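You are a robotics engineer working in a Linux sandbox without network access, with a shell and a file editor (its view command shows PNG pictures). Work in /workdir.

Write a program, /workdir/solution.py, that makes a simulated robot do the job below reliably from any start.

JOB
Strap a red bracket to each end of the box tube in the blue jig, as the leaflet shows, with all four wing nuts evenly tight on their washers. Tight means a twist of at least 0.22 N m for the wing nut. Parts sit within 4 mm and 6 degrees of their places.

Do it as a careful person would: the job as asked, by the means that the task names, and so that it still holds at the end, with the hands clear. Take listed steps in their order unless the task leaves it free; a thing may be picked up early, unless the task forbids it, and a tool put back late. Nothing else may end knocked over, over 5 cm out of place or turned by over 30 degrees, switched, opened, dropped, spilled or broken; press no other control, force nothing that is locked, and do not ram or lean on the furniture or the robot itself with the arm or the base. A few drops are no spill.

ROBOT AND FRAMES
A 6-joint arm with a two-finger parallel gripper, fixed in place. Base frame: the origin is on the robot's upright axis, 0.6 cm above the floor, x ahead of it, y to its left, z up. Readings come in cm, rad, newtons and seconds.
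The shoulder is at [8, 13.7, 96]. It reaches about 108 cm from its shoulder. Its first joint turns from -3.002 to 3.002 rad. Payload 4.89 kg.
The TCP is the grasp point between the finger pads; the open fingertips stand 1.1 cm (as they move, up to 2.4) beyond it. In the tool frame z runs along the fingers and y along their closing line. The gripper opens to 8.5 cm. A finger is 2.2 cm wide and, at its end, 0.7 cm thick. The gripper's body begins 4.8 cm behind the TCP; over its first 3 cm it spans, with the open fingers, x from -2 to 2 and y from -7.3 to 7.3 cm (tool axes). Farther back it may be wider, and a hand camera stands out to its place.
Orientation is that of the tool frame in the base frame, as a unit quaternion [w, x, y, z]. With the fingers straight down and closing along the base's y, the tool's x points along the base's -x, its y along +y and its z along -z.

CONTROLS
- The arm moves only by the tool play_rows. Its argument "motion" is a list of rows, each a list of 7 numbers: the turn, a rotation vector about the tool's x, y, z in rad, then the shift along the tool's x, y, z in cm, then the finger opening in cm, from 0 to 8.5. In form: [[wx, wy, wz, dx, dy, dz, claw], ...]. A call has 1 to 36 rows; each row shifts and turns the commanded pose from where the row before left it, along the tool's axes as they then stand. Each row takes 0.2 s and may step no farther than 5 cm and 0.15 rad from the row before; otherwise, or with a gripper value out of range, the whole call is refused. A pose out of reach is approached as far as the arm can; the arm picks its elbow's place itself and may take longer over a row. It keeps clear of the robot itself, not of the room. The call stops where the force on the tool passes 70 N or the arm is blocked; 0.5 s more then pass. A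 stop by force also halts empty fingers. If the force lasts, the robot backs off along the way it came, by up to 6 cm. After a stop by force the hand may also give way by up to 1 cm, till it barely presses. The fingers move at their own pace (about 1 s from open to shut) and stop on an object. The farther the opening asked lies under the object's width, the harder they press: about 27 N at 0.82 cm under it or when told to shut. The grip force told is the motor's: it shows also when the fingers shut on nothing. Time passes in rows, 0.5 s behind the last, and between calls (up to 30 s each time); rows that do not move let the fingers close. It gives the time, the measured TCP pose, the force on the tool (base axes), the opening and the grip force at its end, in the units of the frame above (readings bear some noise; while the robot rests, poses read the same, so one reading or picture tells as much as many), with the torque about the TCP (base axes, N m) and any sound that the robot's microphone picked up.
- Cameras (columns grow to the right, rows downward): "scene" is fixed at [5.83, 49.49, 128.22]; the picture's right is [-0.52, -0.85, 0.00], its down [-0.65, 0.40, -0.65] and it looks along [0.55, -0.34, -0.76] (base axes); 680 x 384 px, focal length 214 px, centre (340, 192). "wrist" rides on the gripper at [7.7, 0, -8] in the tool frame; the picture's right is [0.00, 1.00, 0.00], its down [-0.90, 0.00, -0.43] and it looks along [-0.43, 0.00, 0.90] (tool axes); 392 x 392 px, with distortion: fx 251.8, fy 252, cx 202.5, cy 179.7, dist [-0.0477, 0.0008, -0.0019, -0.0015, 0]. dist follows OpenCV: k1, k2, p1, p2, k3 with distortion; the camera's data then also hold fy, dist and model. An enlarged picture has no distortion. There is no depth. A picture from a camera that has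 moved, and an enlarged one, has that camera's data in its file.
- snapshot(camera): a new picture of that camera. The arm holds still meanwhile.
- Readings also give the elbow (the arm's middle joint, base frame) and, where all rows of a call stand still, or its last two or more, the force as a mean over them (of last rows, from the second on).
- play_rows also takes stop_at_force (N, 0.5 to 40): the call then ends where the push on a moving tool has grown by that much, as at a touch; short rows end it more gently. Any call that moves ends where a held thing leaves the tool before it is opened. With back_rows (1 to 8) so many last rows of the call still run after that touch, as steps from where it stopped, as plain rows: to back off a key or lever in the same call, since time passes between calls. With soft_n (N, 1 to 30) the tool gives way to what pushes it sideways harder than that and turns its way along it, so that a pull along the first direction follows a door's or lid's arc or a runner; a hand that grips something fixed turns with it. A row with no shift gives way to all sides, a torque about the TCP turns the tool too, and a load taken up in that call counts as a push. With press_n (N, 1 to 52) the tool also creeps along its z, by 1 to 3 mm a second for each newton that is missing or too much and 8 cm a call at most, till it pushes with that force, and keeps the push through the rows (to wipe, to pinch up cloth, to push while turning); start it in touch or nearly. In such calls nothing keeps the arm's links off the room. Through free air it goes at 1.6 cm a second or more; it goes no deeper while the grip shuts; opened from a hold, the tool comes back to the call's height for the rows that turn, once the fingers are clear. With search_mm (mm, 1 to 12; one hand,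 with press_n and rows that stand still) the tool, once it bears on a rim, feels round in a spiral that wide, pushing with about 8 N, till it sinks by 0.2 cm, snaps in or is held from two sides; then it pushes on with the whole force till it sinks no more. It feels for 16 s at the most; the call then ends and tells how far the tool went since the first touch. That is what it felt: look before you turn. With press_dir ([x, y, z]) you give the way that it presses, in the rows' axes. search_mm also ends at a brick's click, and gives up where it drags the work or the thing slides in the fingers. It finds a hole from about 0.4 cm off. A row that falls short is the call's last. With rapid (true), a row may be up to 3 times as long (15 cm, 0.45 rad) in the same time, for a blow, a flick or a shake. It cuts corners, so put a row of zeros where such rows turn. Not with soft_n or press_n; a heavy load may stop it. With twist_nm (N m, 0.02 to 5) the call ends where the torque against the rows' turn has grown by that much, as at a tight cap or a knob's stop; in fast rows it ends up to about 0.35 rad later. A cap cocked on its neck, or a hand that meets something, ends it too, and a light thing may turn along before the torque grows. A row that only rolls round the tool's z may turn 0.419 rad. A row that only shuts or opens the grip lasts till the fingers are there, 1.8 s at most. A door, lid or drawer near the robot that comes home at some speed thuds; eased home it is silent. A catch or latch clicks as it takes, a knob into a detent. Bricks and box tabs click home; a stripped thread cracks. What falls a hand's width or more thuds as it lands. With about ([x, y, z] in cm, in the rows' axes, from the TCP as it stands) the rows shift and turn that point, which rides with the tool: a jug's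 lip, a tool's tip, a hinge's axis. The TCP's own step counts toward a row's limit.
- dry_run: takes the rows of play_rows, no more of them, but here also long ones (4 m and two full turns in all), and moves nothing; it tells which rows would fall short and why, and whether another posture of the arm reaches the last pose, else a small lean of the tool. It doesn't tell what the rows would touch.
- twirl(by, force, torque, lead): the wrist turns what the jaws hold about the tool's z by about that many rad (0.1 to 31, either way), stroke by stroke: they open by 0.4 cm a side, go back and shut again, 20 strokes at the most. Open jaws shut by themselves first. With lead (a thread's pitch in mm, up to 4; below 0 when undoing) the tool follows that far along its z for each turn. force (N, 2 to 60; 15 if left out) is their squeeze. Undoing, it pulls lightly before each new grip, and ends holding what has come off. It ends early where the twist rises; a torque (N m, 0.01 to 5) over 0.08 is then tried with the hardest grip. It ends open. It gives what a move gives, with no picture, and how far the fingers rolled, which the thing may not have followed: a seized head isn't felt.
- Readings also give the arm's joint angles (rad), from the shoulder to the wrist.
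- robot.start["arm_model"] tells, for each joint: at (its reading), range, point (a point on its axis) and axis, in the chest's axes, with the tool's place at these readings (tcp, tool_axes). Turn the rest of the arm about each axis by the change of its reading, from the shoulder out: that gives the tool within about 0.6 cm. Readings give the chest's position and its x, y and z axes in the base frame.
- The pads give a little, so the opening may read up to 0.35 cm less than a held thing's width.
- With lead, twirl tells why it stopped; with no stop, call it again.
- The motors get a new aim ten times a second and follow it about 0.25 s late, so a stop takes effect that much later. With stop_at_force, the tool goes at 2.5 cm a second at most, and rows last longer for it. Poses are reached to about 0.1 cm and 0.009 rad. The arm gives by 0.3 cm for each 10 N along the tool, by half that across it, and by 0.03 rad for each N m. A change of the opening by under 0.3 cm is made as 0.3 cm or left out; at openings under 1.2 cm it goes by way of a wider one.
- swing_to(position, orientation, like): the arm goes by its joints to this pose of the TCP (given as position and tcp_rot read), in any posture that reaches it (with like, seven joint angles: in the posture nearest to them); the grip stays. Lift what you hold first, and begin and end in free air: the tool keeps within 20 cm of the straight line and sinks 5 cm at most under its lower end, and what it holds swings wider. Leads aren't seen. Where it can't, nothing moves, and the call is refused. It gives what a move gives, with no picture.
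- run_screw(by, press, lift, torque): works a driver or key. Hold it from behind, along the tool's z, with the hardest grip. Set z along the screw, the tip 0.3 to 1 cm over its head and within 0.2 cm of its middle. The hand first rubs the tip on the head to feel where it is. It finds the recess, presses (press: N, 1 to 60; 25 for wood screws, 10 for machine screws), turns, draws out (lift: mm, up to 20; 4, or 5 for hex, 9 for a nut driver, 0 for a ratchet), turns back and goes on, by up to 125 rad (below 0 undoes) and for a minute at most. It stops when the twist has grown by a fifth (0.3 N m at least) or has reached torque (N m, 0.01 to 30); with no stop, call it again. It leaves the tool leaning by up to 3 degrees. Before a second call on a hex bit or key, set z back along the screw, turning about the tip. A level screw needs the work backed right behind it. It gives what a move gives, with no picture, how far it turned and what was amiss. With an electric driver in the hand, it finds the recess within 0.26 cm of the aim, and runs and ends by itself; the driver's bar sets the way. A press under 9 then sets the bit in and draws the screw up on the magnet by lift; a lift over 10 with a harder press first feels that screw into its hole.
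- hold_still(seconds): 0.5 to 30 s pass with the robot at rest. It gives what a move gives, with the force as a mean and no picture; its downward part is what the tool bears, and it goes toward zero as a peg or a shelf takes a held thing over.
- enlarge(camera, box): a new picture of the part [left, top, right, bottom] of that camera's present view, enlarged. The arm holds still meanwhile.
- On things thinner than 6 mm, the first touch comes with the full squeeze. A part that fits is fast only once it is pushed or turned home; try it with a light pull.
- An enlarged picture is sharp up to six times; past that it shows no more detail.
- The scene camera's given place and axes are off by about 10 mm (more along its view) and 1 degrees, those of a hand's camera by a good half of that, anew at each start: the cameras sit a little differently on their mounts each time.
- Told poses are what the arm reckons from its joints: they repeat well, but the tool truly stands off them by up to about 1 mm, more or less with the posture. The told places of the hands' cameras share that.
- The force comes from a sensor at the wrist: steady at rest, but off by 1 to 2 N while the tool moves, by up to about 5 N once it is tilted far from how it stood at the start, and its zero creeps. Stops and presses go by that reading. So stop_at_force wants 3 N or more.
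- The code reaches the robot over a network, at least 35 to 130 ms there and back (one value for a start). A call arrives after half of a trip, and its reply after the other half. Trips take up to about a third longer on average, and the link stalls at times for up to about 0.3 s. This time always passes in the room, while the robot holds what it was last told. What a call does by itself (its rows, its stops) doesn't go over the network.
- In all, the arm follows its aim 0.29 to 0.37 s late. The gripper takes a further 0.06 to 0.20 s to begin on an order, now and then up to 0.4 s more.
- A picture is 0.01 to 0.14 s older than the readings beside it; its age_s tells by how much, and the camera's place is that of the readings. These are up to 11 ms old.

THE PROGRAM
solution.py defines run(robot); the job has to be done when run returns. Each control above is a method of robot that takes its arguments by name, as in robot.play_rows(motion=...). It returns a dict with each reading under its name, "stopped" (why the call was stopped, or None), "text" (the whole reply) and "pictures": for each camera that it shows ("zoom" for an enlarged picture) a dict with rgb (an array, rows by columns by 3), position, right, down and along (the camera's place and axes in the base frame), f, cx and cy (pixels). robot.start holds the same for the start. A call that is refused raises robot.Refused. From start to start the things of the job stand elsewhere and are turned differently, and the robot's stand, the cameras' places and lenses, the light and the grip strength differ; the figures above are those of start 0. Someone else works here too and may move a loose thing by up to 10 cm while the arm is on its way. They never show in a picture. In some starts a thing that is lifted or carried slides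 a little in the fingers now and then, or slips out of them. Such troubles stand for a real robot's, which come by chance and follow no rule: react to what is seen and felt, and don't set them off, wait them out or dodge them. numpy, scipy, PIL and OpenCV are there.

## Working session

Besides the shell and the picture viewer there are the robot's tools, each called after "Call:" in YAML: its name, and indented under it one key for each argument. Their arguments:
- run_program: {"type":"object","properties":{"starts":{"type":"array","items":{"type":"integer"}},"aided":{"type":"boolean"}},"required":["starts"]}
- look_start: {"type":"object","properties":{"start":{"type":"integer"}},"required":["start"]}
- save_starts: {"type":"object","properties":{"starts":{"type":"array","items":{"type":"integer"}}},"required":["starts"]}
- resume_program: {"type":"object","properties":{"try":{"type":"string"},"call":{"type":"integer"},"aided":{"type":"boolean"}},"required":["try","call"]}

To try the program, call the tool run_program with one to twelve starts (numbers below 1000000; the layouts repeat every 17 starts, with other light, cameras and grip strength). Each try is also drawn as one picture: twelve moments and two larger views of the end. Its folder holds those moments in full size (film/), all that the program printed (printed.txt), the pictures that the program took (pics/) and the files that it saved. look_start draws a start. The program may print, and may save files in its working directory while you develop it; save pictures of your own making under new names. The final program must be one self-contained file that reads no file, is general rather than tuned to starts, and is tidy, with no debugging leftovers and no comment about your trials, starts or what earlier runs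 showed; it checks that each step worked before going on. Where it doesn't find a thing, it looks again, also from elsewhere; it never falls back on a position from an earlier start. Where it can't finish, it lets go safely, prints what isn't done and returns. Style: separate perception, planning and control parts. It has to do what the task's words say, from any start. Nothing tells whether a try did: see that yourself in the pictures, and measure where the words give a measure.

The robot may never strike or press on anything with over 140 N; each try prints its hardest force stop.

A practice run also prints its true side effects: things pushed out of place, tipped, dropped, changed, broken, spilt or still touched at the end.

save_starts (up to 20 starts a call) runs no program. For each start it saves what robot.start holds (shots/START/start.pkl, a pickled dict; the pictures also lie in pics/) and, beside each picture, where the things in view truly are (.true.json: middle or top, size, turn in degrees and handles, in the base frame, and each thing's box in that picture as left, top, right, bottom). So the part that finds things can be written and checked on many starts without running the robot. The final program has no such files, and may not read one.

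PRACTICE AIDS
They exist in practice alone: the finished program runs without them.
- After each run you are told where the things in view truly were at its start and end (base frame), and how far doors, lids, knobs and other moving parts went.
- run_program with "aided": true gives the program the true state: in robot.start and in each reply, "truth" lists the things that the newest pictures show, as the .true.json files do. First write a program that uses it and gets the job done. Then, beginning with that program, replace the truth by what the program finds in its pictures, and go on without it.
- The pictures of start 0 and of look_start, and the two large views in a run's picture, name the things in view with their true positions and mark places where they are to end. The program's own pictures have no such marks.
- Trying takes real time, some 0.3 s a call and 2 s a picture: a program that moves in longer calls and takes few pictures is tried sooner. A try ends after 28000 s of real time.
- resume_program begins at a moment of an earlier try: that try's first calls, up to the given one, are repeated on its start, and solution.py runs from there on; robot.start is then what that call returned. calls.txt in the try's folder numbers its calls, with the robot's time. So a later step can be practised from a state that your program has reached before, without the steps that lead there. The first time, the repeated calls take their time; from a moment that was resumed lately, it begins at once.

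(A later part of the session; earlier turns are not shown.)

```bash
cd /workdir; python dev/brief.py 046_start133 | cut -c1-220 | head -170
```

```text
0@-1 0s: bracket.81 bracket.79 tube.83 peg board.77 batten board.75 strap.47/92 strap.53/92 washer.82 washer.80 washer.82 washer.85 nut.40/90 nut.65/123 nut.66/86 nut.63/133 nut.08/100 nut.27/99 nut.17/139 nut.14/157 nut
1@88 409s: [(33,64,3.8,5.1)] l.69 g3.75 nut.64/0
2@92 454s: rough hop wing nut 3.026 [ 0.  0. -1.] l.65 stopped in row 2: the held thing left the tool; the commanded pose is now the g2.57 nut.61/82
3@96 500s: strap.09/85 strap.31/92 rough hop wing nut 3.725 [ 0.  0. -1.] l.46 g3.72 nut.66/123
4@109 620s:
5@109 620s: Lstrap [(2,2,0.78,0.9),(42,50,0.78,1.8)] l.58 g0.78 stopped in row 7: the held thing left the tool; the commanded pose is now the SETBACK the strap could not be lifted strap.53/92 strap.55/92
6@116 663s: Lstrap [(2,2,0.78,0.9),(42,50,0.78,1.8)] l.60 g0.78
7@117 700s: Lstrap strap.50/92 batten board.41 batten board.33 batten board.64 batten board.70 [(42,50,0.78,1.8)] l.51 g0.78 h.68 h.69 h.67 H-0.04 strap.65/0
8@142 810s: Rstrap strap.53/80 bracket.76 bracket.85 [(20,70,3.8,3.6)] l.89 g3.81
9@160 918s: Rstrap rough hop wing nut 3.018 [ 0.  0. -1.] l.70 g1.95
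10@161 952s: Rstrap strap.20/76 strap.51/79 nut.68/84 nut.63/123 rough hop wing nut 2.077 [ 0.  0. -1.] rough shove wing nut 1.301 [2.144 3.377 0.   ] [ 0.  0. -1.] 1.300
11@176 1047s: Rstrap strap.50/80 nut.26/12 nut.66/86 rough hop wing nut 3.003 [ 0.  0. -1.] l.68 g1.95
12@189 1139s: Rstrap strap.12/28 strap.46/78 batten board.65 batten board.42 batten board.66 bracket.63 nut.69/83 rough hop wing nut 2.639 [ 0.  0. -1.] l.71 g2.05
13@217 1279s: Rstrap strap.06/95 strap.53/80 nut.64/90 rough hop wing nut 2.007 [ 0.  0. -1.] rough shove wing nut 1.309 [1.649 1.132 0.   ] [ 0. -0. -1.] 1.300
14@229 1366s: strap.65/0 Rstrap strap.57/90 nut.68/90 [(4,2,0.25,0.4),(42,50,0.78,1.8)] l.46 g0.25
15@239 1425s: strap.62/0 Rstrap strap.53/92 [(42,50,0.78,1.8)] l.51 g0.78 h.66 h.66 H0.00 strap.67/0
16@251 1496s: tube [(0,0,4.0,0.2)] l.81 g4.00 h.93 h.76 H-0.04 tube.67
17@257 1543s: Lbracket strap.64/0 bracket.76 bracket.77 batten board.74 [(0,0,3.8,1.1)] l.85 g3.81 h.80 h.80 H-0.05 h.79 bracket.78
18@276 1623s: Rbracket strap.61/0 [(50,40,3.8,2.4)] l.79 g3.81 h.70 h.68 H0.10 h.66 bracket.75
19@286 1676s: LRwasher strap.63/0 [(0,0,2.4,0.7)] l.85 g2.33 h.91 h.89 h.88 H0.04 h.93 washer.84
20@297 1728s: LFwasher strap.60/0 [(0,0,2.4,0.6)] l.85 g2.36 h.90 h.92 h.90 H0.02 h.93 washer.85
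21@308 1778s: RRwasher strap.59/0 [(0,0,2.4,0.9)] l.85 g2.33 h.87 h.90 H-0.01 h.92 washer.86
22@318 1829s: RFwasher strap.58/0 [(0,0,2.4,0.5)] l.88 g2.39 h.91 h.89 H0.01 h.91 washer.83
23@328 1878s: washer.83 LRnut strap.59/0 nut.64/90 [(10,65,3.792050939838107,3.5)] l.63 g3.75
24@338 1940s: washer.84 LRnut nut.65/0 [(0,0,1.69,0.6)] l.60 g1.67 h.77 h.77 H-0.03 sunk0.100
25@347 2049s: washer.89 LFnut [(3,3,3.8,0.5),(63,46,3.8,2.6)] l.70 g3.75
26@351 2094s: washer.86 LFnut nut.65/123 [(63,46,3.8,2.6)] l.72 g3.75
27@358 2148s: washer.84 LFnut nut.67/0 [(0,0,1.69,0.6)] l.61 g1.67 h.77 h.82 H-0.03 sunk0.120
28@367 2260s: washer.83 RRnut strap.58/0 [(10,65,3.792050939838107,3.3)] l.69 g3.75
29@374 2316s: washer.82 RRnut nut.68/0 [(0,0,1.69,0.6)] l.62 g1.67 h.74 h.76 H-0.04 sunk0.100
30@383 2430s: washer.88 RFnut [(0,0,1.69,0.6)] l.60 g1.67 h.78 h.80 H-0.05 sunk0.070
31@389 2546s: T0.41@0.6 T0.25@0.2 T0.00@0.2 T0.00@0.2
32@389 2610s: T0.42@0.7 T0.50@-0.4 T0.18@-0.4 T0.26@-0.5
33@389 2666s: T0.47@0.7 T0.37@-0.4 T0.51@-0.6 T0.41@-0.7
34@389 2712s: T0.42@-0.6 T0.42@-0.7
35@389 2732s: bracket.77 bracket.77
36@395 2751s: real 3268.408 cpu 547.037
```

View /workdir/runs/046_start133/film.png

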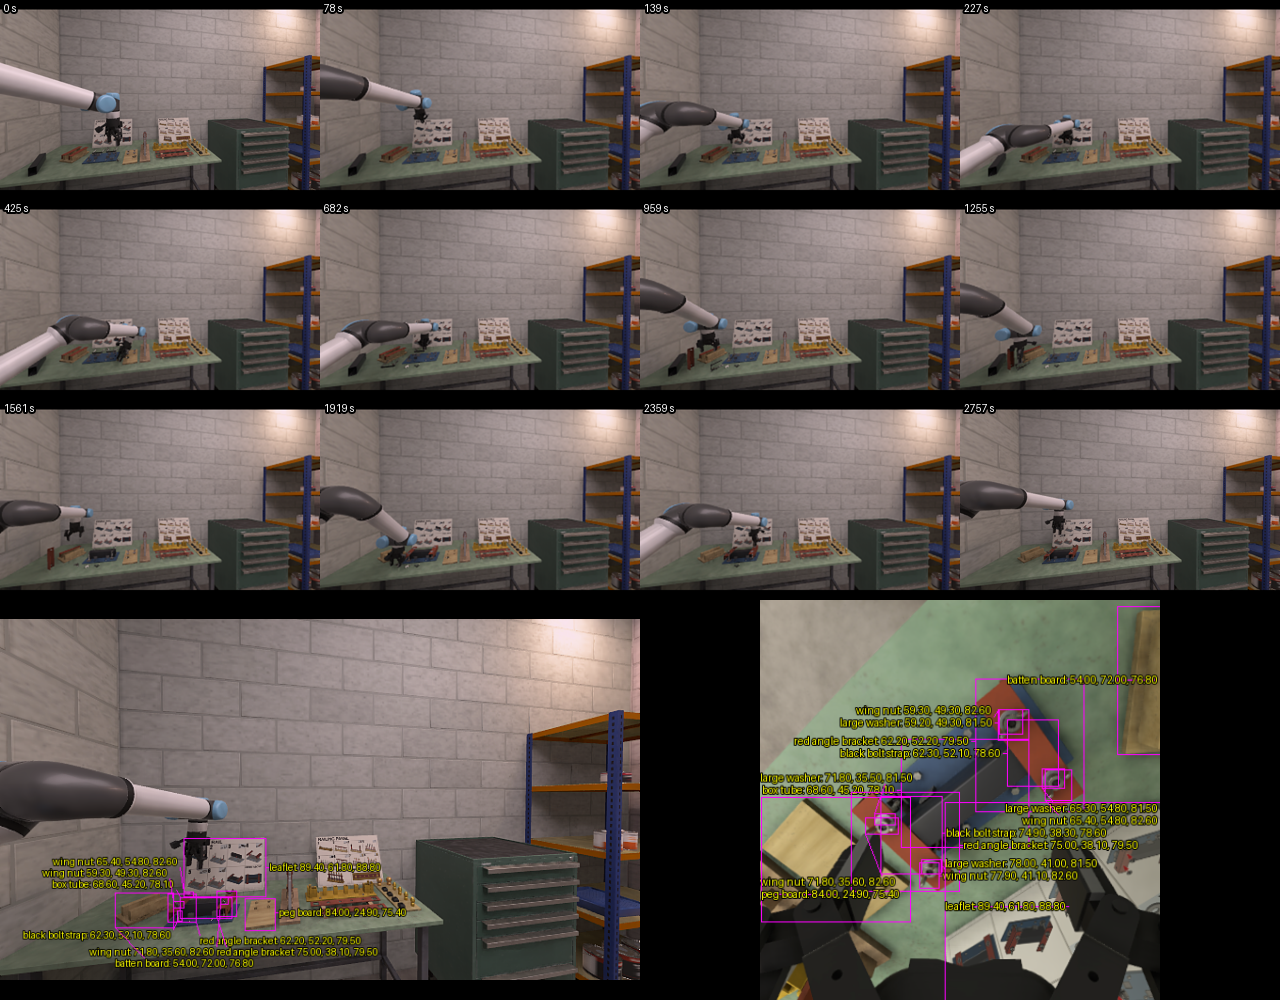

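```bash
cd /workdir && grep -n -i "batten\|SETBACK\|=====" runs/046_start133/log.txt | cut -c1-250 | head -30; cat dev/devhooks.py | head -80
```

```text
9:[18|39] candidate batten board 1.513 [-26.1   5.8  -0.2]
31:[33|75] examine batten board 0.75 at [-26.15   5.84  -0.2 ] tilt 0.0 moved [-0.07  0.03  0.  ] [ 0. -0.  0.] 
114:[109|275] ===== left strap 619.600
120:[110|285] SETBACK the strap could not be lifted
127:[116|300] ===== left strap 663.300
133:[117|315] ===== left strap 699.600
136:[123|328] recognise batten board <lambda> 0.411
138:[123|328] examine batten board 0.41 at [-28.32   6.25  -0.2 ] tilt 0.0 moved [-2.17  0.42 -0.  ] [ -0.    0.  -10.3] 
139:[126|334] recognise batten board <lambda> 0.327
141:[126|334] examine batten board 0.33 at [-28.34   6.25  -0.2 ] tilt 0.0 moved [-0.02 -0.    0.  ] [ 0.  -0.   0.1] 
142:[129|340] candidate batten board 1.048 [-26.4   5.2  -0.2]
143:[132|346] recognise batten board <lambda> 0.642
145:[132|346] examine batten board 0.64 at [-28.34   6.26  -0.2 ] tilt 0.0 moved [-1.94  1.08 -0.  ] [-0. -0. -0.] 
147:[135|352] examine batten board 0.70 at [-28.33   6.25  -0.2 ] tilt 0.0 moved [ 0.01 -0.01  0.  ] [-0.  0.  0.] 
162:[142|384] ===== right strap 810.200
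174:[160|430] ===== right strap 918.400
179:[161|446] ===== right strap 951.900
192:[176|483] ===== right strap 1047.100
207:[189|527] ===== right strap 1139.200
213:[201|552] recognise batten board <lambda> 0.651
215:[201|552] examine batten board 0.65 at [-29.56   7.41  -0.2 ] tilt 0.0 moved [-1.23  1.16  0.  ] [ 0.  -0.  -7.4] 
216:[204|558] recognise batten board <lambda> 0.420
218:[204|558] examine batten board 0.42 at [-29.58   7.39  -0.2 ] tilt 0.0 moved [-0.02 -0.01 -0.  ] [-0.  0. -0.] 
219:[207|564] candidate batten board 0.842 [-29.6   7.4  -0.2]
221:[210|570] examine batten board 0.66 at [-29.56   7.42  -0.2 ] tilt 0.0 moved [-0.    0.04  0.  ] [-0.  0. -0.] 
230:[217|597] ===== right strap 1279.200
244:[232|635] ===== right strap 1375.700
255:[242|666] ===== right strap 1434.800
270:[251|700] ===== tube 1496.000
281:[257|723] ===== left bracket 1543.200
import pickle,time,traceback
DEVLOG={'pics':[],'events':[]}
np.set_printoptions(precision=3,suppress=True,linewidth=170)
DEV_LIMIT=9000; DEVTXT=[]; DEVT0=time.time()
def DEV_picture(p,eye):
    p.id=len(DEVLOG['pics'])
    DEVLOG['pics'].append(dict(png=cv2.imencode('.png',p.rgb)[1],told=p.told,camera=p.camera,f=p.f,centre=p.centre,tool=p.tool,opening=eye.arm.opening,t=eye.arm.reply['time_s']))
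def DEV(*a):
    DEVTXT.append(f"[{len(DEVLOG['pics'])-1}|{DEVLOG.get('calls',0)}] "+' '.join(f'{x:.3f}' if isinstance(x,(float,np.floating)) else str(x) for x in a))
def DEV_event(name,**k): DEVLOG['events'].append(dict(name=name,pic=len(DEVLOG['pics'])-1,**k))
class DEV_Robot:
    def __init__(s,r): s._r=r; s.start=r.start; s.Refused=r.Refused; DEVLOG['calls']=0; DEVLOG['truth']={}
    def __getattr__(s,n):
        def f(**k):
            assert time.time()-DEVT0<DEV_LIMIT,'dev time limit'
            r=getattr(s._r,n)(**k); DEVLOG['calls']+=1
            if 'truth' in r: DEVLOG['truth'][len(DEVLOG['pics'])]=r['truth']
            extra=[l for l in r['text'].split('\n') if l.split(':')[0] not in ('time_s','position','tcp_rot','wrist_force','torque','opening','finger_force','joint angles','elbow','chest position','chest axes','taken','mean force') and not l.startswith('joints allow') and not l.startswith('stops so far') and 'times; it has' not in l and 'changed by as much as was asked' not in l]
            if extra: DEV('   >>',n,' / '.join(extra)[:400])
            return r
        return f
def DEV_run(body,robot):
    try: body(DEV_Robot(robot))
    except Exception: DEV(traceback.format_exc()); print(traceback.format_exc()[-600:])
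    DEV('real',time.time()-DEVT0,'cpu',time.process_time())
    pickle.dump(DEVLOG,open('log.pkl','wb')); open('log.txt','w').write('\n'.join(DEVTXT)+'\n')

DEV_NAMES={'strap':'black bolt strap','tube':'box tube','bracket':'red angle bracket','washer':'large washer'}
def DEV_fit(tag,thing,T,score,pictures,world,frame=None):
    F=world.jig if frame is None else frame; c=thing.shape.middle if frame is None else apply(inv(thing.pose),frame[:3,3])
    mid=apply(T,thing.shape.middle); tr=''
    if DEVLOG['truth']:
        cand=[t for t in DEVLOG['truth'][max(DEVLOG['truth'])] if t['name']==DEV_NAMES.get(thing.kind.name,thing.kind.name)]
        if cand:
            t=min(cand,key=lambda t:norm(t['centre']-mid)); tr=f"| truth-fit {((t['centre']-mid)@F[:3,:3]).round(2)} tilt {t['tilt']}"
    DEV(tag,thing.kind.name,f'{score:.2f} at',apply(inv(world.jig),mid).round(2),f'tilt {math.degrees(angle_between(T[:3,2],EZ)):.1f} moved',((apply(T,c)-apply(thing.pose,c))@F[:3,:3]).round(2),np.degrees(rotvec(T[:3,:3]@thing.pose[:3,:3].T)@F[:3,:3]).round(1),tr)
    DEV_event('fit',tag=tag,kind=thing.kind.name,T=T,score=score,pics=[p.id for p in pictures],world=[(t.kind.name,t.pose) for t in world.things if t is not thing],jig=world.jig,prior=thing.pose)

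def DEV_state(job):
    W=job.world
    DEV_event('state',call=DEVLOG['calls']+DEVLOG.get('base',0),D=job.scout.eye.correction,jig=W.jig,world=[(t.kind.name,t.pose) for t in W.things],flags=[(t.exact,t.fitted,list(t.misses)) for t in W.things],
              seats=[W.things.index(s.part) if s.part else None for s in job.seats],claw=job.arm.claw,aim=job.arm.aim)
    DEV('state',sum(e['name']=='state' for e in DEVLOG['events'])-1,'t',job.arm.reply['time_s'],'real',round(time.time()-DEVT0),'cpu',round(time.process_time()))
```

```bash
cd /workdir && sed -n 75,260p runs/046_start133/log.txt | cut -c1-230; cat dev/show.py; cat src/g1_route.py
```

```text
[77|163] recognise wing nut tumbled 0.202
[77|163] examine wing nut 0.20 at [27.85  5.25  1.34] tilt 90.6 moved [ 1.1  -0.5  -0.08] [-100.3  -39.2   95.9] 
[85|179] candidate wing nut 1.470 [23.2 -6.   1.4]
[88|185] recognise wing nut lying 0.690
[88|185] at rest 0.690 0.685 dz 0.024 turn 0.005
[88|185] examine wing nut 0.69 at [23.15 -6.09  1.24] tilt 90.0 moved [-0.1  -0.09 -0.17] [-76.3 -47.8   8.1] 
[88|185] state 1 t 409.200 real 863 cpu 231
[88|185] plan wing nut 18 checked; [(33, 64, 3.8, 5.1)]
[89|187] last look wing nut 0.69 at [15.39 -6.85 -0.11] tilt 123.0 moved [-0.01  0.03 -0.  ] [-0.  -0.   0.1] 
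[89|191] touch floor True 0.136 height 0.370
[89|195] gripped 3.750 of 3.800 21.600 F [-1.2 -0.2  0.1] off [0.046 0.057 0.006]
[92|208] recognise wing nut lying 0.628
[92|208] at rest 0.628 0.636 dz -0.035 turn 0.009
[92|208] examine wing nut 0.64 at [  0.49 -12.07   0.22] tilt 0.0 moved [ 0.01 -0.42 -0.68] [  0.3  40.  174.2] 
[92|208] state 2 t 454.400 real 895 cpu 237
[92|208] rough hop wing nut 3.026 [ 0.  0. -1.]
[93|210] last look wing nut 0.65 at [ 7.25 10.61  0.09] tilt 86.0 moved [ 0.01  0.03 -0.  ] [-0.   0.   0.2] 
[93|214] touch floor True 0.038 height 0.425
[93|218]    >> play_rows stopped in row 2: the held thing left the tool; the commanded pose is now the measured one
[93|219] gripped 2.570 of 3.026 15.000 F [ 0.4  0.  -0.8] off [ 0.031 -0.079 -0.015]
[96|233] recognise wing nut lying 0.615
[96|233] recognise wing nut tumbled 0.615
[96|233] examine wing nut 0.61 at [-18.99  -7.33   0.15] tilt 82.3 moved [ 0.04 -0.1  -0.1 ] [ -0.2  -4.8 -22.6] 
[96|233] state 3 t 500.300 real 934 cpu 245
[99|239] recognise strap lying 0.080
[99|239] recognise strap tumbled 0.088
[99|239] examine strap 0.09 at [ 2.04 10.37  2.8 ] tilt 85.1 moved [-2.24 -1.9   3.09] [-102.2 -109.3  -40.3] 
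[102|245] candidate strap 0.584 [-8.3 10.7  0.7]
[105|251] recognise strap lying 0.227
[105|251] recognise strap tumbled 0.315
[105|251] examine strap 0.31 at [-8.09 10.45  0.41] tilt 91.6 moved [ 0.24 -0.21 -0.25] [   0.1 -178.2   24. ] 
[105|251] rough hop wing nut 3.725 [ 0.  0. -1.]
[106|253] last look wing nut 0.46 at [-1.49 14.48  0.08] tilt 133.3 moved [-0.26 -0.01 -0.  ] [-0.   0.  -1.4] 
[106|257] touch floor True 0.042 height 0.474
[106|261] gripped 3.720 of 3.725 22.400 F [ 0.3 -0.4 -0.6] off [-0.013 -0.05   0.034]
[109|275] at rest 0.657 0.652 dz -0.041 turn 0.009
[109|275] examine wing nut 0.66 at [ -7.04 -11.5   -0.11] tilt 123.0 moved [-0.    0.15 -0.25] [ 8.3  5.9 -2.6] 
[109|275] state 4 t 619.600 real 1047 cpu 296
[109|275] state 5 t 619.600 real 1047 cpu 296
[109|275] ===== left strap 619.600
[109|275] plan strap 20 checked; [(2, 2, 0.78, 0.9), (42, 50, 0.78, 1.8)]
[110|277] last look strap 0.58 at [-8.65 12.16 -0.29] tilt 92.0 moved [-0.02  0.02 -0.  ] [ 0.  -0.  -0.1] 
[110|281] touch floor True 0.007 height 0.156
[110|283] gripped 0.780 of 0.780 70.300 F [ 1.   0.  -1.1] off [-0.045 -0.052  0.034]
[110|285]    >> play_rows stopped in row 7: the held thing left the tool; the commanded pose is now the measured one
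[110|285] SETBACK the strap could not be lifted
[113|294] recognise strap lying 0.529
[113|294] at rest 0.529 0.522 dz 0.039 turn 0.005
[113|294] examine strap 0.53 at [-6.73 12.06 -0.29] tilt 92.0 moved [ 1.84 -0.15 -0.03] [  -0.2 -179.8    7. ] 
[116|300] at rest 0.552 0.551 dz 0.023 turn 0.004
[116|300] examine strap 0.55 at [-6.71 12.06 -0.29] tilt 92.0 moved [0.02 0.   0.  ] [-0.  0.  0.] 
[116|300] state 6 t 663.300 real 1074 cpu 302
[116|300] ===== left strap 663.300
[116|300] plan strap 24 checked; [(2, 2, 0.78, 0.9), (42, 50, 0.78, 1.8)]
[117|302] last look strap 0.60 at [-6.77 12.07 -0.29] tilt 92.0 moved [-0.06  0.02 -0.  ] [ 0.  -0.  -0.2] 
[117|306] touch floor True 0.027 height 0.156
[117|308] gripped 0.780 of 0.780 70.300 F [ 0.8 -0.3 -1.3] off [-0.037  0.002 -0.035]
[117|315] state 7 t 699.600 real 1095 cpu 305
[117|315] ===== left strap 699.600
[120|322] at rest 0.499 0.501 dz 0.041 turn 0.004
[120|322] examine strap 0.50 at [-28.   -12.43  -0.29] tilt 92.0 moved [ 0.   -0.07 -0.04] [ 0.1 -0.2 -0.2] 
[123|328] recognise batten board <lambda> 0.411
[123|328] at rest 0.411 0.411 dz 0.000 turn 0.000
[123|328] examine batten board 0.41 at [-28.32   6.25  -0.2 ] tilt 0.0 moved [-2.17  0.42 -0.  ] [ -0.    0.  -10.3] 
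[126|334] recognise batten board <lambda> 0.327
[126|334] at rest 0.327 0.326 dz 0.000 turn 0.000
[126|334] examine batten board 0.33 at [-28.34   6.25  -0.2 ] tilt 0.0 moved [-0.02 -0.    0.  ] [ 0.  -0.   0.1] 
[129|340] candidate batten board 1.048 [-26.4   5.2  -0.2]
[132|346] recognise batten board <lambda> 0.642
[132|346] at rest 0.642 0.641 dz 0.000 turn 0.000
[132|346] examine batten board 0.64 at [-28.34   6.26  -0.2 ] tilt 0.0 moved [-1.94  1.08 -0.  ] [-0. -0. -0.] 
[135|352] at rest 0.701 0.701 dz -0.000 turn 0.000
[135|352] examine batten board 0.70 at [-28.33   6.25  -0.2 ] tilt 0.0 moved [ 0.01 -0.01  0.  ] [-0.  0.  0.] 
[135|352] plan strap 3 checked; [(42, 50, 0.78, 1.8)]
[136|354] last look strap 0.51 at [-27.99 -12.44  -0.29] tilt 92.0 moved [ 0.01 -0.01 -0.  ] [-0.   0.  -0.2] 
[136|358] touch floor True -0.031 height 0.062
[136|360] gripped 0.780 of 0.780 70.600 F [-1.8  0.1 -0.8] off [ 0.007 -0.001  0.037]
[137|364] in hand strap 0.68 at [-31.09 -14.36   6.96] tilt 0.2 moved [-0.01 -0.01  0.  ] [-0.7 -0.2  0.3] 
[137|364] weight 0.700 70.200
[138|367] in hand strap 0.69 at [-9.15 -0.06  6.28] tilt 4.0 moved [-0.15 -0.   -0.05] [0.2 3.9 0.4] 
[138|367] weight 0.100 70.700
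[139|371] in hand strap 0.67 at [-9.33  0.09  6.26] tilt 0.2 moved [-0.    0.   -0.01] [-0.  -0.   0.1] 
[139|371] weight -0.500 70.500
[139|375] height -0.044 lateral [0.084 0.006] F [-3.8  1.1  0.7] [-0.17 -0.35 -0.19] 0.780
[142|384] at rest 0.654 0.653 dz -0.014 turn 0.001
[142|384] examine strap 0.65 at [-9.26  0.02  3.68] tilt 0.0 moved [0.   0.02 0.04] [-0.2 -0.  -0.2] 
[142|384] state 8 t 810.200 real 1160 cpu 312
[142|384] ===== right strap 810.200
[150|400] candidate strap 1.024 [-22.3  -5.8   0.5]
[153|406] examine strap 0.53 at [-22.33  -5.69   0.54] tilt 80.0 moved [-0.01  0.11  0.03] [3.4 0.5 0.1] 
[156|412] recognise bracket lying 0.764
[156|412] at rest 0.764 0.761 dz 0.016 turn 0.018
[156|412] examine bracket 0.76 at [-24.45   4.19   3.  ] tilt 0.0 moved [-2.43 -0.31  0.  ] [  0.   -0.  -10.2] 
[159|418] at rest 0.847 0.848 dz 0.012 turn 0.006
[159|418] examine bracket 0.85 at [-24.45   4.17   3.  ] tilt 0.0 moved [-0.   -0.02  0.  ] [0. 0. 0.] 
[159|418] plan bracket 9 checked; [(20, 70, 3.8, 3.6)]
[160|420] last look bracket 0.89 at [-24.46   4.15   3.  ] tilt 0.0 moved [-0.01 -0.02  0.  ] [ 0. -0. -0.] 
[160|423] gripped 3.810 of 3.800 70.700 F [ 0.2 -0.6  0. ] off [0.061 0.033 0.043]
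[160|430] state 9 t 918.400 real 1255 cpu 350
[160|430] ===== right strap 918.400
[160|430] rough hop wing nut 3.018 [ 0.  0. -1.]
[161|432] last look wing nut 0.70 at [-18.97  -7.38   0.15] tilt 82.3 moved [ 0.02 -0.04 -0.  ] [-0.   0.   0.1] 
[161|440] gripped 1.950 of 3.018 15.300 F [ 0.8 -0.4 -1. ] off [0.02  0.016 0.001]
[161|446] state 10 t 951.900 real 1279 cpu 351
[161|446] ===== right strap 951.900
[164|453] recognise strap lying 0.133
[164|453] recognise strap tumbled 0.201
[164|453] examine strap 0.20 at [-20.27  -5.58   3.95] tilt 76.1 moved [2.06 0.12 3.41] [ -49.5 -108.6  -59. ] 
[167|459] candidate strap 1.008 [-15.6  -9.3   0.5]
[170|465] examine strap 0.51 at [-15.58  -9.28   0.44] tilt 79.0 moved [ 0.04  0.05 -0.05] [1.1 0.3 0.4] 
[173|471] recognise wing nut lying 0.678
[173|471] examine wing nut 0.68 at [-14.94 -13.16   0.13] tilt 84.1 moved [-0.48 -0.53 -0.1 ] [ 144.3 -100.2   20.6] 
[176|477] at rest 0.632 0.629 dz -0.052 turn 0.009
[176|477] examine wing nut 0.63 at [ -7.06 -11.49  -0.11] tilt 123.0 moved [-0.02  0.01  0.  ] [ 0. -0.  0.] 
[176|477] rough hop wing nut 2.077 [ 0.  0. -1.]
[176|477] rough shove wing nut 1.301 [2.144 3.377 0.   ] [ 0.  0. -1.] 1.300
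[176|483] state 11 t 1047.100 real 1365 cpu 389
[176|483] ===== right strap 1047.100
[179|490] examine strap 0.50 at [-15.09  -9.02   0.42] tilt 80.2 moved [ 0.49  0.26 -0.01] [-0.7  1.   2.7] 
[182|496] recognise wing nut lying 0.263
[182|496] recognise wing nut tumbled 0.263
[182|496] examine wing nut 0.26 at [-12.92 -12.04   0.18] tilt 12.0 moved [-0.13 -2.26  0.05] [-60.  -73.1  10. ] 
[185|502] candidate wing nut 1.154 [-15.  -12.    0.2]
[188|508] recognise wing nut lying 0.658
[188|508] at rest 0.658 0.497 dz -0.041 turn 0.086
[188|508] at rest 0.658 0.497 dz -0.041 turn 0.086
[188|508] examine wing nut 0.66 at [-14.13 -12.61   0.09] tilt 86.0 moved [ 0.87 -0.61 -0.13] [ 55.3  67.7 -32.4] 
[188|508] rough hop wing nut 3.003 [ 0.  0. -1.]
[189|510] last look wing nut 0.68 at [-14.14 -12.59   0.09] tilt 86.0 moved [-0.01  0.02  0.  ] [ 0.   0.  -0.1] 
[189|514] touch floor True 0.033 height 0.196
[189|521] gripped 1.950 of 3.003 20.200 F [-0.3 -0.2  1. ] off [ 0.07   0.056 -0.034]
[189|527] state 12 t 1139.200 real 1446 cpu 415
[189|527] ===== right strap 1139.200
[192|534] recognise strap lying 0.021
[192|534] recognise strap tumbled 0.116
[192|534] examine strap 0.12 at [-13.59  -4.9    4.19] tilt 27.7 moved [1.5  4.12 3.76] [115.7   3.4 119.6] 
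[195|540] candidate strap 0.864 [-27.9  -6.1   0.5]
[198|546] examine strap 0.46 at [-27.88  -6.15   0.56] tilt 78.5 moved [ 0.02 -0.08  0.08] [ 0.7 -0.8 -0.1] 
[201|552] recognise batten board <lambda> 0.651
[201|552] at rest 0.651 0.651 dz -0.000 turn 0.000
[201|552] examine batten board 0.65 at [-29.56   7.41  -0.2 ] tilt 0.0 moved [-1.23  1.16  0.  ] [ 0.  -0.  -7.4] 
[204|558] recognise batten board <lambda> 0.420
[204|558] at rest 0.420 0.420 dz -0.000 turn 0.000
[204|558] examine batten board 0.42 at [-29.58   7.39  -0.2 ] tilt 0.0 moved [-0.02 -0.01 -0.  ] [-0.  0. -0.] 
[207|564] candidate batten board 0.842 [-29.6   7.4  -0.2]
[210|570] at rest 0.665 0.665 dz -0.000 turn 0.000
[210|570] examine batten board 0.66 at [-29.56   7.42  -0.2 ] tilt 0.0 moved [-0.    0.04  0.  ] [-0.  0. -0.] 
[213|576] at rest 0.627 0.625 dz 0.010 turn 0.001
[213|576] examine bracket 0.63 at [-33.88  -7.92   7.  ] tilt 90.0 moved [ 0.1   0.03 -0.03] [-0.2  0.2 -0.5] 
[216|582] recognise wing nut lying 0.693
[216|582] examine wing nut 0.69 at [-26.47  -9.83   0.11] tilt 82.6 moved [-0.04 -0.44 -0.1 ] [-4.4  0.5 39.4] 
[216|582] rough hop wing nut 2.639 [ 0.  0. -1.]
[217|584] last look wing nut 0.71 at [-26.51  -9.86   0.11] tilt 82.6 moved [-0.04 -0.03  0.  ] [0.  0.  0.2] 
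[217|591] gripped 2.050 of 2.639 26.100 F [0.4 0.  1.9] off [ 0.032 -0.021 -0.077]
[217|597] state 13 t 1279.200 real 1557 cpu 452
[217|597] ===== right strap 1279.200
[220|604] recognise strap lying 0.062
[220|604] recognise strap tumbled 0.062
[220|604] examine strap 0.06 at [-31.24  -6.13  -0.37] tilt 95.1 moved [-3.36  0.01 -0.93] [168.9  52.    8.7] 
[223|610] candidate strap 0.945 [-16.3  -6.4   0.6]
[226|616] recognise strap lying 0.534
[226|616] examine strap 0.53 at [-15.54  -6.47   0.4 ] tilt 80.0 moved [ 0.73 -0.06 -0.22] [ -1.7 -11.2  -2.4] 
[229|622] at rest 0.645 0.520 dz -0.079 turn 0.081
[229|622] examine wing nut 0.64 at [-18.    -9.43   0.04] tilt 90.0 moved [-0.48 -0.11 -0.26] [  7.4  -5.9 -15.4] 
[229|622] rough hop wing nut 2.007 [ 0.  0. -1.]
[229|622] rough shove wing nut 1.309 [1.649 1.132 0.   ] [ 0. -0. -1.] 1.300
[229|628] state 14 t 1365.700 real 1637 cpu 489
[232|635] at rest 0.655 0.650 dz -0.037 turn 0.002
[232|635] examine strap 0.65 at [-9.27  0.01  3.68] tilt 0.0 moved [-0.01 -0.01  0.  ] [ 0.  -0.  -0.1] 
[232|635] ===== right strap 1375.700
[235|641] recognise strap lying 0.566
[235|641] examine strap 0.57 at [-14.9   -6.18   0.12] tilt 89.6 moved [ 0.63  0.3  -0.28] [5.6 8.5 1. ] 
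[238|647] at rest 0.685 0.669 dz 0.054 turn 0.008
[238|647] examine wing nut 0.68 at [-16.37  -8.31   0.04] tilt 90.0 moved [ 0.02  0.01 -0.  ] [ 0.  -0.  -0.1] 
[238|647] plan strap 23 checked; [(4, 2, 0.25, 0.4), (42, 50, 0.78, 1.8)]
[239|649] last look strap 0.46 at [-14.92  -6.18   0.12] tilt 89.6 moved [-0.02 -0.01 -0.  ] [-0.   0.  -0.1] 
[239|652] gripped 0.250 of 0.250 64.800 F [ 0.4  0.8 -0.5] off [-0.005  0.069  0.029]
[239|659] state 15 t 1425.100 real 1676 cpu 495
[242|666] at rest 0.619 0.619 dz -0.005 turn 0.000
[242|666] examine strap 0.62 at [-9.25 -0.    3.68] tilt 0.0 moved [ 0.01 -0.01 -0.  ] [-0.   0.   0.1] 
[242|666] ===== right strap 1434.800
[245|672] at rest 0.533 0.523 dz -0.006 turn 0.014
[245|672] examine strap 0.53 at [-24.98 -12.38  -0.29] tilt 92.0 moved [ 0.01 -0.    0.  ] [ 0.2 -0.3 -0.2] 
[245|672] plan strap 2 checked; [(42, 50, 0.78, 1.8)]
[246|674] last look strap 0.51 at [-25.   -12.36  -0.29] tilt 92.0 moved [-0.02  0.02  0.  ] [0.  0.  0.1] 
[246|678] touch floor True 0.009 height 0.062
exec(open('/workdir/dev/lib.py').read())
# show.py run scale ncols ids...   (a-b ranges)
L=load(sys.argv[1]); sc=float(sys.argv[2]); ids=[]
for a in sys.argv[4:]: ids+=list(range(int(a.split('-')[0]),int(a.split('-')[-1])+1))
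ims=[]
for i in ids:
    if i>=len(L['pics']): break
    ev=[e for e in L['events'] if e['name']=='fit' and i in e['pics']][-2:]
    ims.append(draw(mkpic(L['pics'][i]),[(KINDS[e['kind']].shape,e['T']) for e in ev],sc,label=f"{i} "+' '.join(f"{e['tag']} {e['score']:.2f}" for e in ev)))
sheet(ims,int(sys.argv[3]))
def eased(steps):
    """Shares of the way, row by row, for a move that is so many full steps long."""
    count = math.ceil(steps + 1.0) if steps > 0.3 else 1
    k = np.arange(count)
    speed = np.minimum(1, (np.minimum(k, k[::-1]) + 1) / 2)
    return np.cumsum(speed) / speed.sum()


class Space:
    """The free room for the arm, with its fingers at some opening and perhaps a load (boxes in the tool frame)."""

    def __init__(self, kinematics, obstacles, opening, load=None):
        self.kin, self.obstacles = kinematics, obstacles
        self.front = Boxes.join([hand_boxes(opening)] + ([] if load is None else [load]))

    def clearance(self, T, most=2.0):
        """The least gap to the obstacles with the tool at T, or -inf if T is out of reach."""
        q = self.kin.inverse(T)
        if q is None:
            return -math.inf
        return Boxes.join([self.front.at(T), self.kin.boxes(q)]).clearance(self.obstacles, most)

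    def way_out(self, T, first, last):
        """A direction in which the tool can leave T, as near to the first as may be; failing that, the least cramped."""
        enough = min(0.2, self.clearance(T) - 0.03)
        ways = [unit((1 - share) * first + share * last) for share in (0.0, 0.3, 0.6, 1.0)]
        return max(ways, key=lambda way: min(enough, *(self.clearance(shifted(T, 0.5 * k * way)) for k in range(1, 11))))

    def leg(self, A, B, step):
        """Poses from A to B: straight for the TCP, while the wrist turns the way its joints allow."""
        qa, qb = self.kin.inverse(A, strict=False), self.kin.inverse(B, strict=False)

        def along(s):
            return pose(self.kin.forward(qa + s * (qb - qa))[:3, :3], (1 - s) * A[:3, 3] + s * B[:3, 3])

        marks = [along(s)[:3, :3] for s in np.linspace(0, 1, 7)]
        turn = 6 * max(norm(rotvec(a.T @ b) * (1, 1, 0.5)) for a, b in itertools.pairwise(marks))
        return [along(s) for s in eased(max(gap(A, B)[0] / step, turn / (0.032 * step)))]

    def route(self, A, B, step, cruise, berth):
        """Poses along a clear way from A to B, or None.

        Away from its ends it keeps above the height cruise, and gives all things that berth.
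        """
        ends = [(T, max(-1.0, self.clearance(T)) - 0.1, self.front.at(T).lowest()) for T in (A, B)]

        def clear(T):
            needed = min(berth, *(room + 0.15 * gap(T, end)[0] for end, room, _ in ends))
            level = min(cruise, *(low - 2 + 0.5 * norm((T - end)[:2, 3]) for end, _, low in ends))
            return (self.front.at(T).lowest() > level and self.clearance(T) >= needed) or np.dot(gap(T, A), (1, 10)) < 0.5

        def raised(T, level, inward):
            return shifted(T, EZ * max(0.0, level - T[2, 3]) - inward * unit((T[:3, 3] - self.kin.base) * (1, 1, 0)))

        def hanging(T):
            q = self.kin.inverse(T, strict=False)
            return pose(self.kin.forward([*q[:3], q[1] + q[2], math.pi / 2, q[5]])[:3, :3], T[:3, 3])

        top = max(A[2, 3], B[2, 3])
        arches = [[raised(A, top + up, a), raised(B, top + up, b)] for up in (0, 4, 9, 16, 26)
                  for a, b in ((0, 0), (3, 3), (0, 12), (12, 0), (12, 12), (25, 25))]
        for way in [[], *arches, *([a, hanging(a), hanging(b), b] for a, b in arches)]:
            poses = []
            for a, b in itertools.pairwise([A, *way, B]):
                leg = self.leg(a, b, step) if max(gap(a, b)) > 1e-3 else []
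                if not all(map(clear, leg[::-1])):
                    break
                poses += leg
            else:
                if all(clear(blend(a, b, 0.5)) for a, b in itertools.pairwise([A, *poses])):
                    return poses or [B]
        return None

    def viewpoints(self, mount, target, distances, elevations, azimuths, start):
        """Clear tool poses that aim the camera at the target, those nearest to start first."""
        q0, found = self.kin.inverse(start, strict=False), []
        for rank, (distance, elevation) in enumerate(itertools.product(distances, elevations)):
            for turn in azimuths:
                way = heading(turn) * math.cos(elevation) - EZ * math.sin(elevation)
                T = pose(frame_zx(way, np.cross(EZ, heading(turn))), target - distance * way) @ inv(mount)
                if self.clearance(T) > 1.5:
                    found.append((0.5 * rank + np.abs(self.kin.inverse(T) - q0) @ (1, 1, 1, 1, 1, 0.5), T))
        return [T for _, T in sorted(found, key=lambda entry: entry[0])]
```

```bash
cd /workdir && python dev/show.py 046_start133 0.8 4 93-96 171-173 186-188 214 227 229 236-237
```

```text
(no output)
```

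View /workdir/v/a.png

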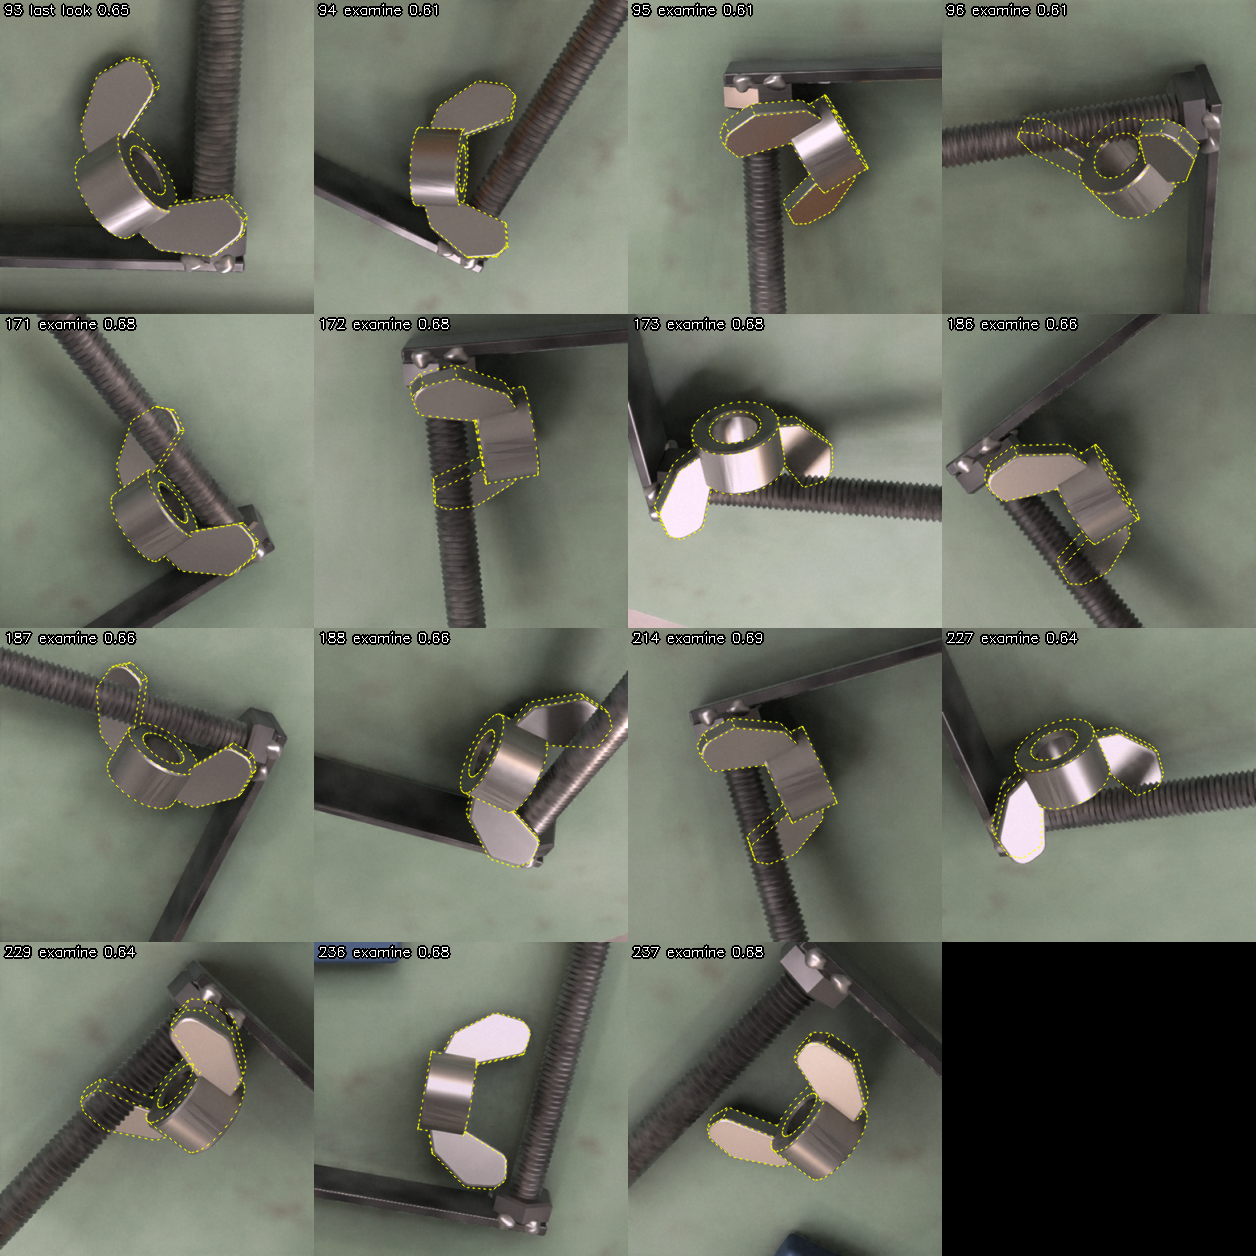

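```bash
cd /workdir && sed -n 60,100p dev/lib.py; grep -n "def filling" -A12 src/b_shape.py; cat dev/t_a.py
```

```text
    W=World(e['jig']); W.things=[Thing(KINDS[n],T) for n,T in e['world']]; return W
DEV_NAMES={'strap':'black bolt strap','tube':'box tube','bracket':'red angle bracket','washer':'large washer'}
def state_of(run,k):
    L=load(run); S=[e for e in L['events'] if e['name']=='state'][k]; W=ev_world(S); W.surveyed=True
    for t,(e,f,m) in zip(W.things,S['flags']): t.exact,t.fitted,t.misses=e,f,m
    return L,S,W,Kinematics(pickle.load(open('/workdir/shots/0/start.pkl','rb')))
130:    def filling(self):
131-        """Points on the thing's edges and all through its body."""
132-        grids = [block(*(np.linspace(low + 0.01, high - 0.01, 2 + int((high - low) / (2 * self.step)))
133-                         for low, high in zip(piece.min(0), piece.max(0)))) for piece in self.pieces]
134-        return np.concatenate([self.points, *(grid[self._inside(grid)] for grid in grids)])
135-
136-    def hides(self, eye, points):
137-        """Which points the thing hides from the eye; both are in its own frame."""
138-        depth = points @ self.faces[:, :3].T + self.faces[:, 3] + 0.01
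139-        rate = (eye - points) @ self.faces[:, :3].T + 1e-12
140-        t = -depth / rate
141-        enter = np.maximum.reduceat(np.where(rate < 0, t, 0), self.first_face, axis=1)
142-        leave = np.minimum.reduceat(np.where(rate > 0, t, 1), self.first_face, axis=1)
exec(open('/workdir/dev/lib.py').read())
GG={}
for run,k in (('043_start9',18),('043_start9',13),('043_start9',15)):
    L,S,W,kin=state_of(run,k); P=Planner(kin,W); P._grasps=GG
    job=Job.__new__(Job); job.world,job.planner=W,P
    seat=leaflet_seats()[[s is not None for s in S['seats']].index(False)]
    for th in W.loose(BRACKET):
        T=inv(W.jig)@th.pose
        if T[2,2]>0: continue
        if k==18: th.pose=shifted(th.pose,W.jig[:3,:3]@np.array([0.31,1.96,0]))
        th.misses=[]
        sp=P.free_spots(th,8); print([apply(inv(W.jig),s).round(1) for s in sp], th.shape.radius)
        t=time.time(); h=job.plan(th,seat); print(h and (apply(inv(W.jig),h.target[:3,3]).round(1),h.width),time.time()-t)
```

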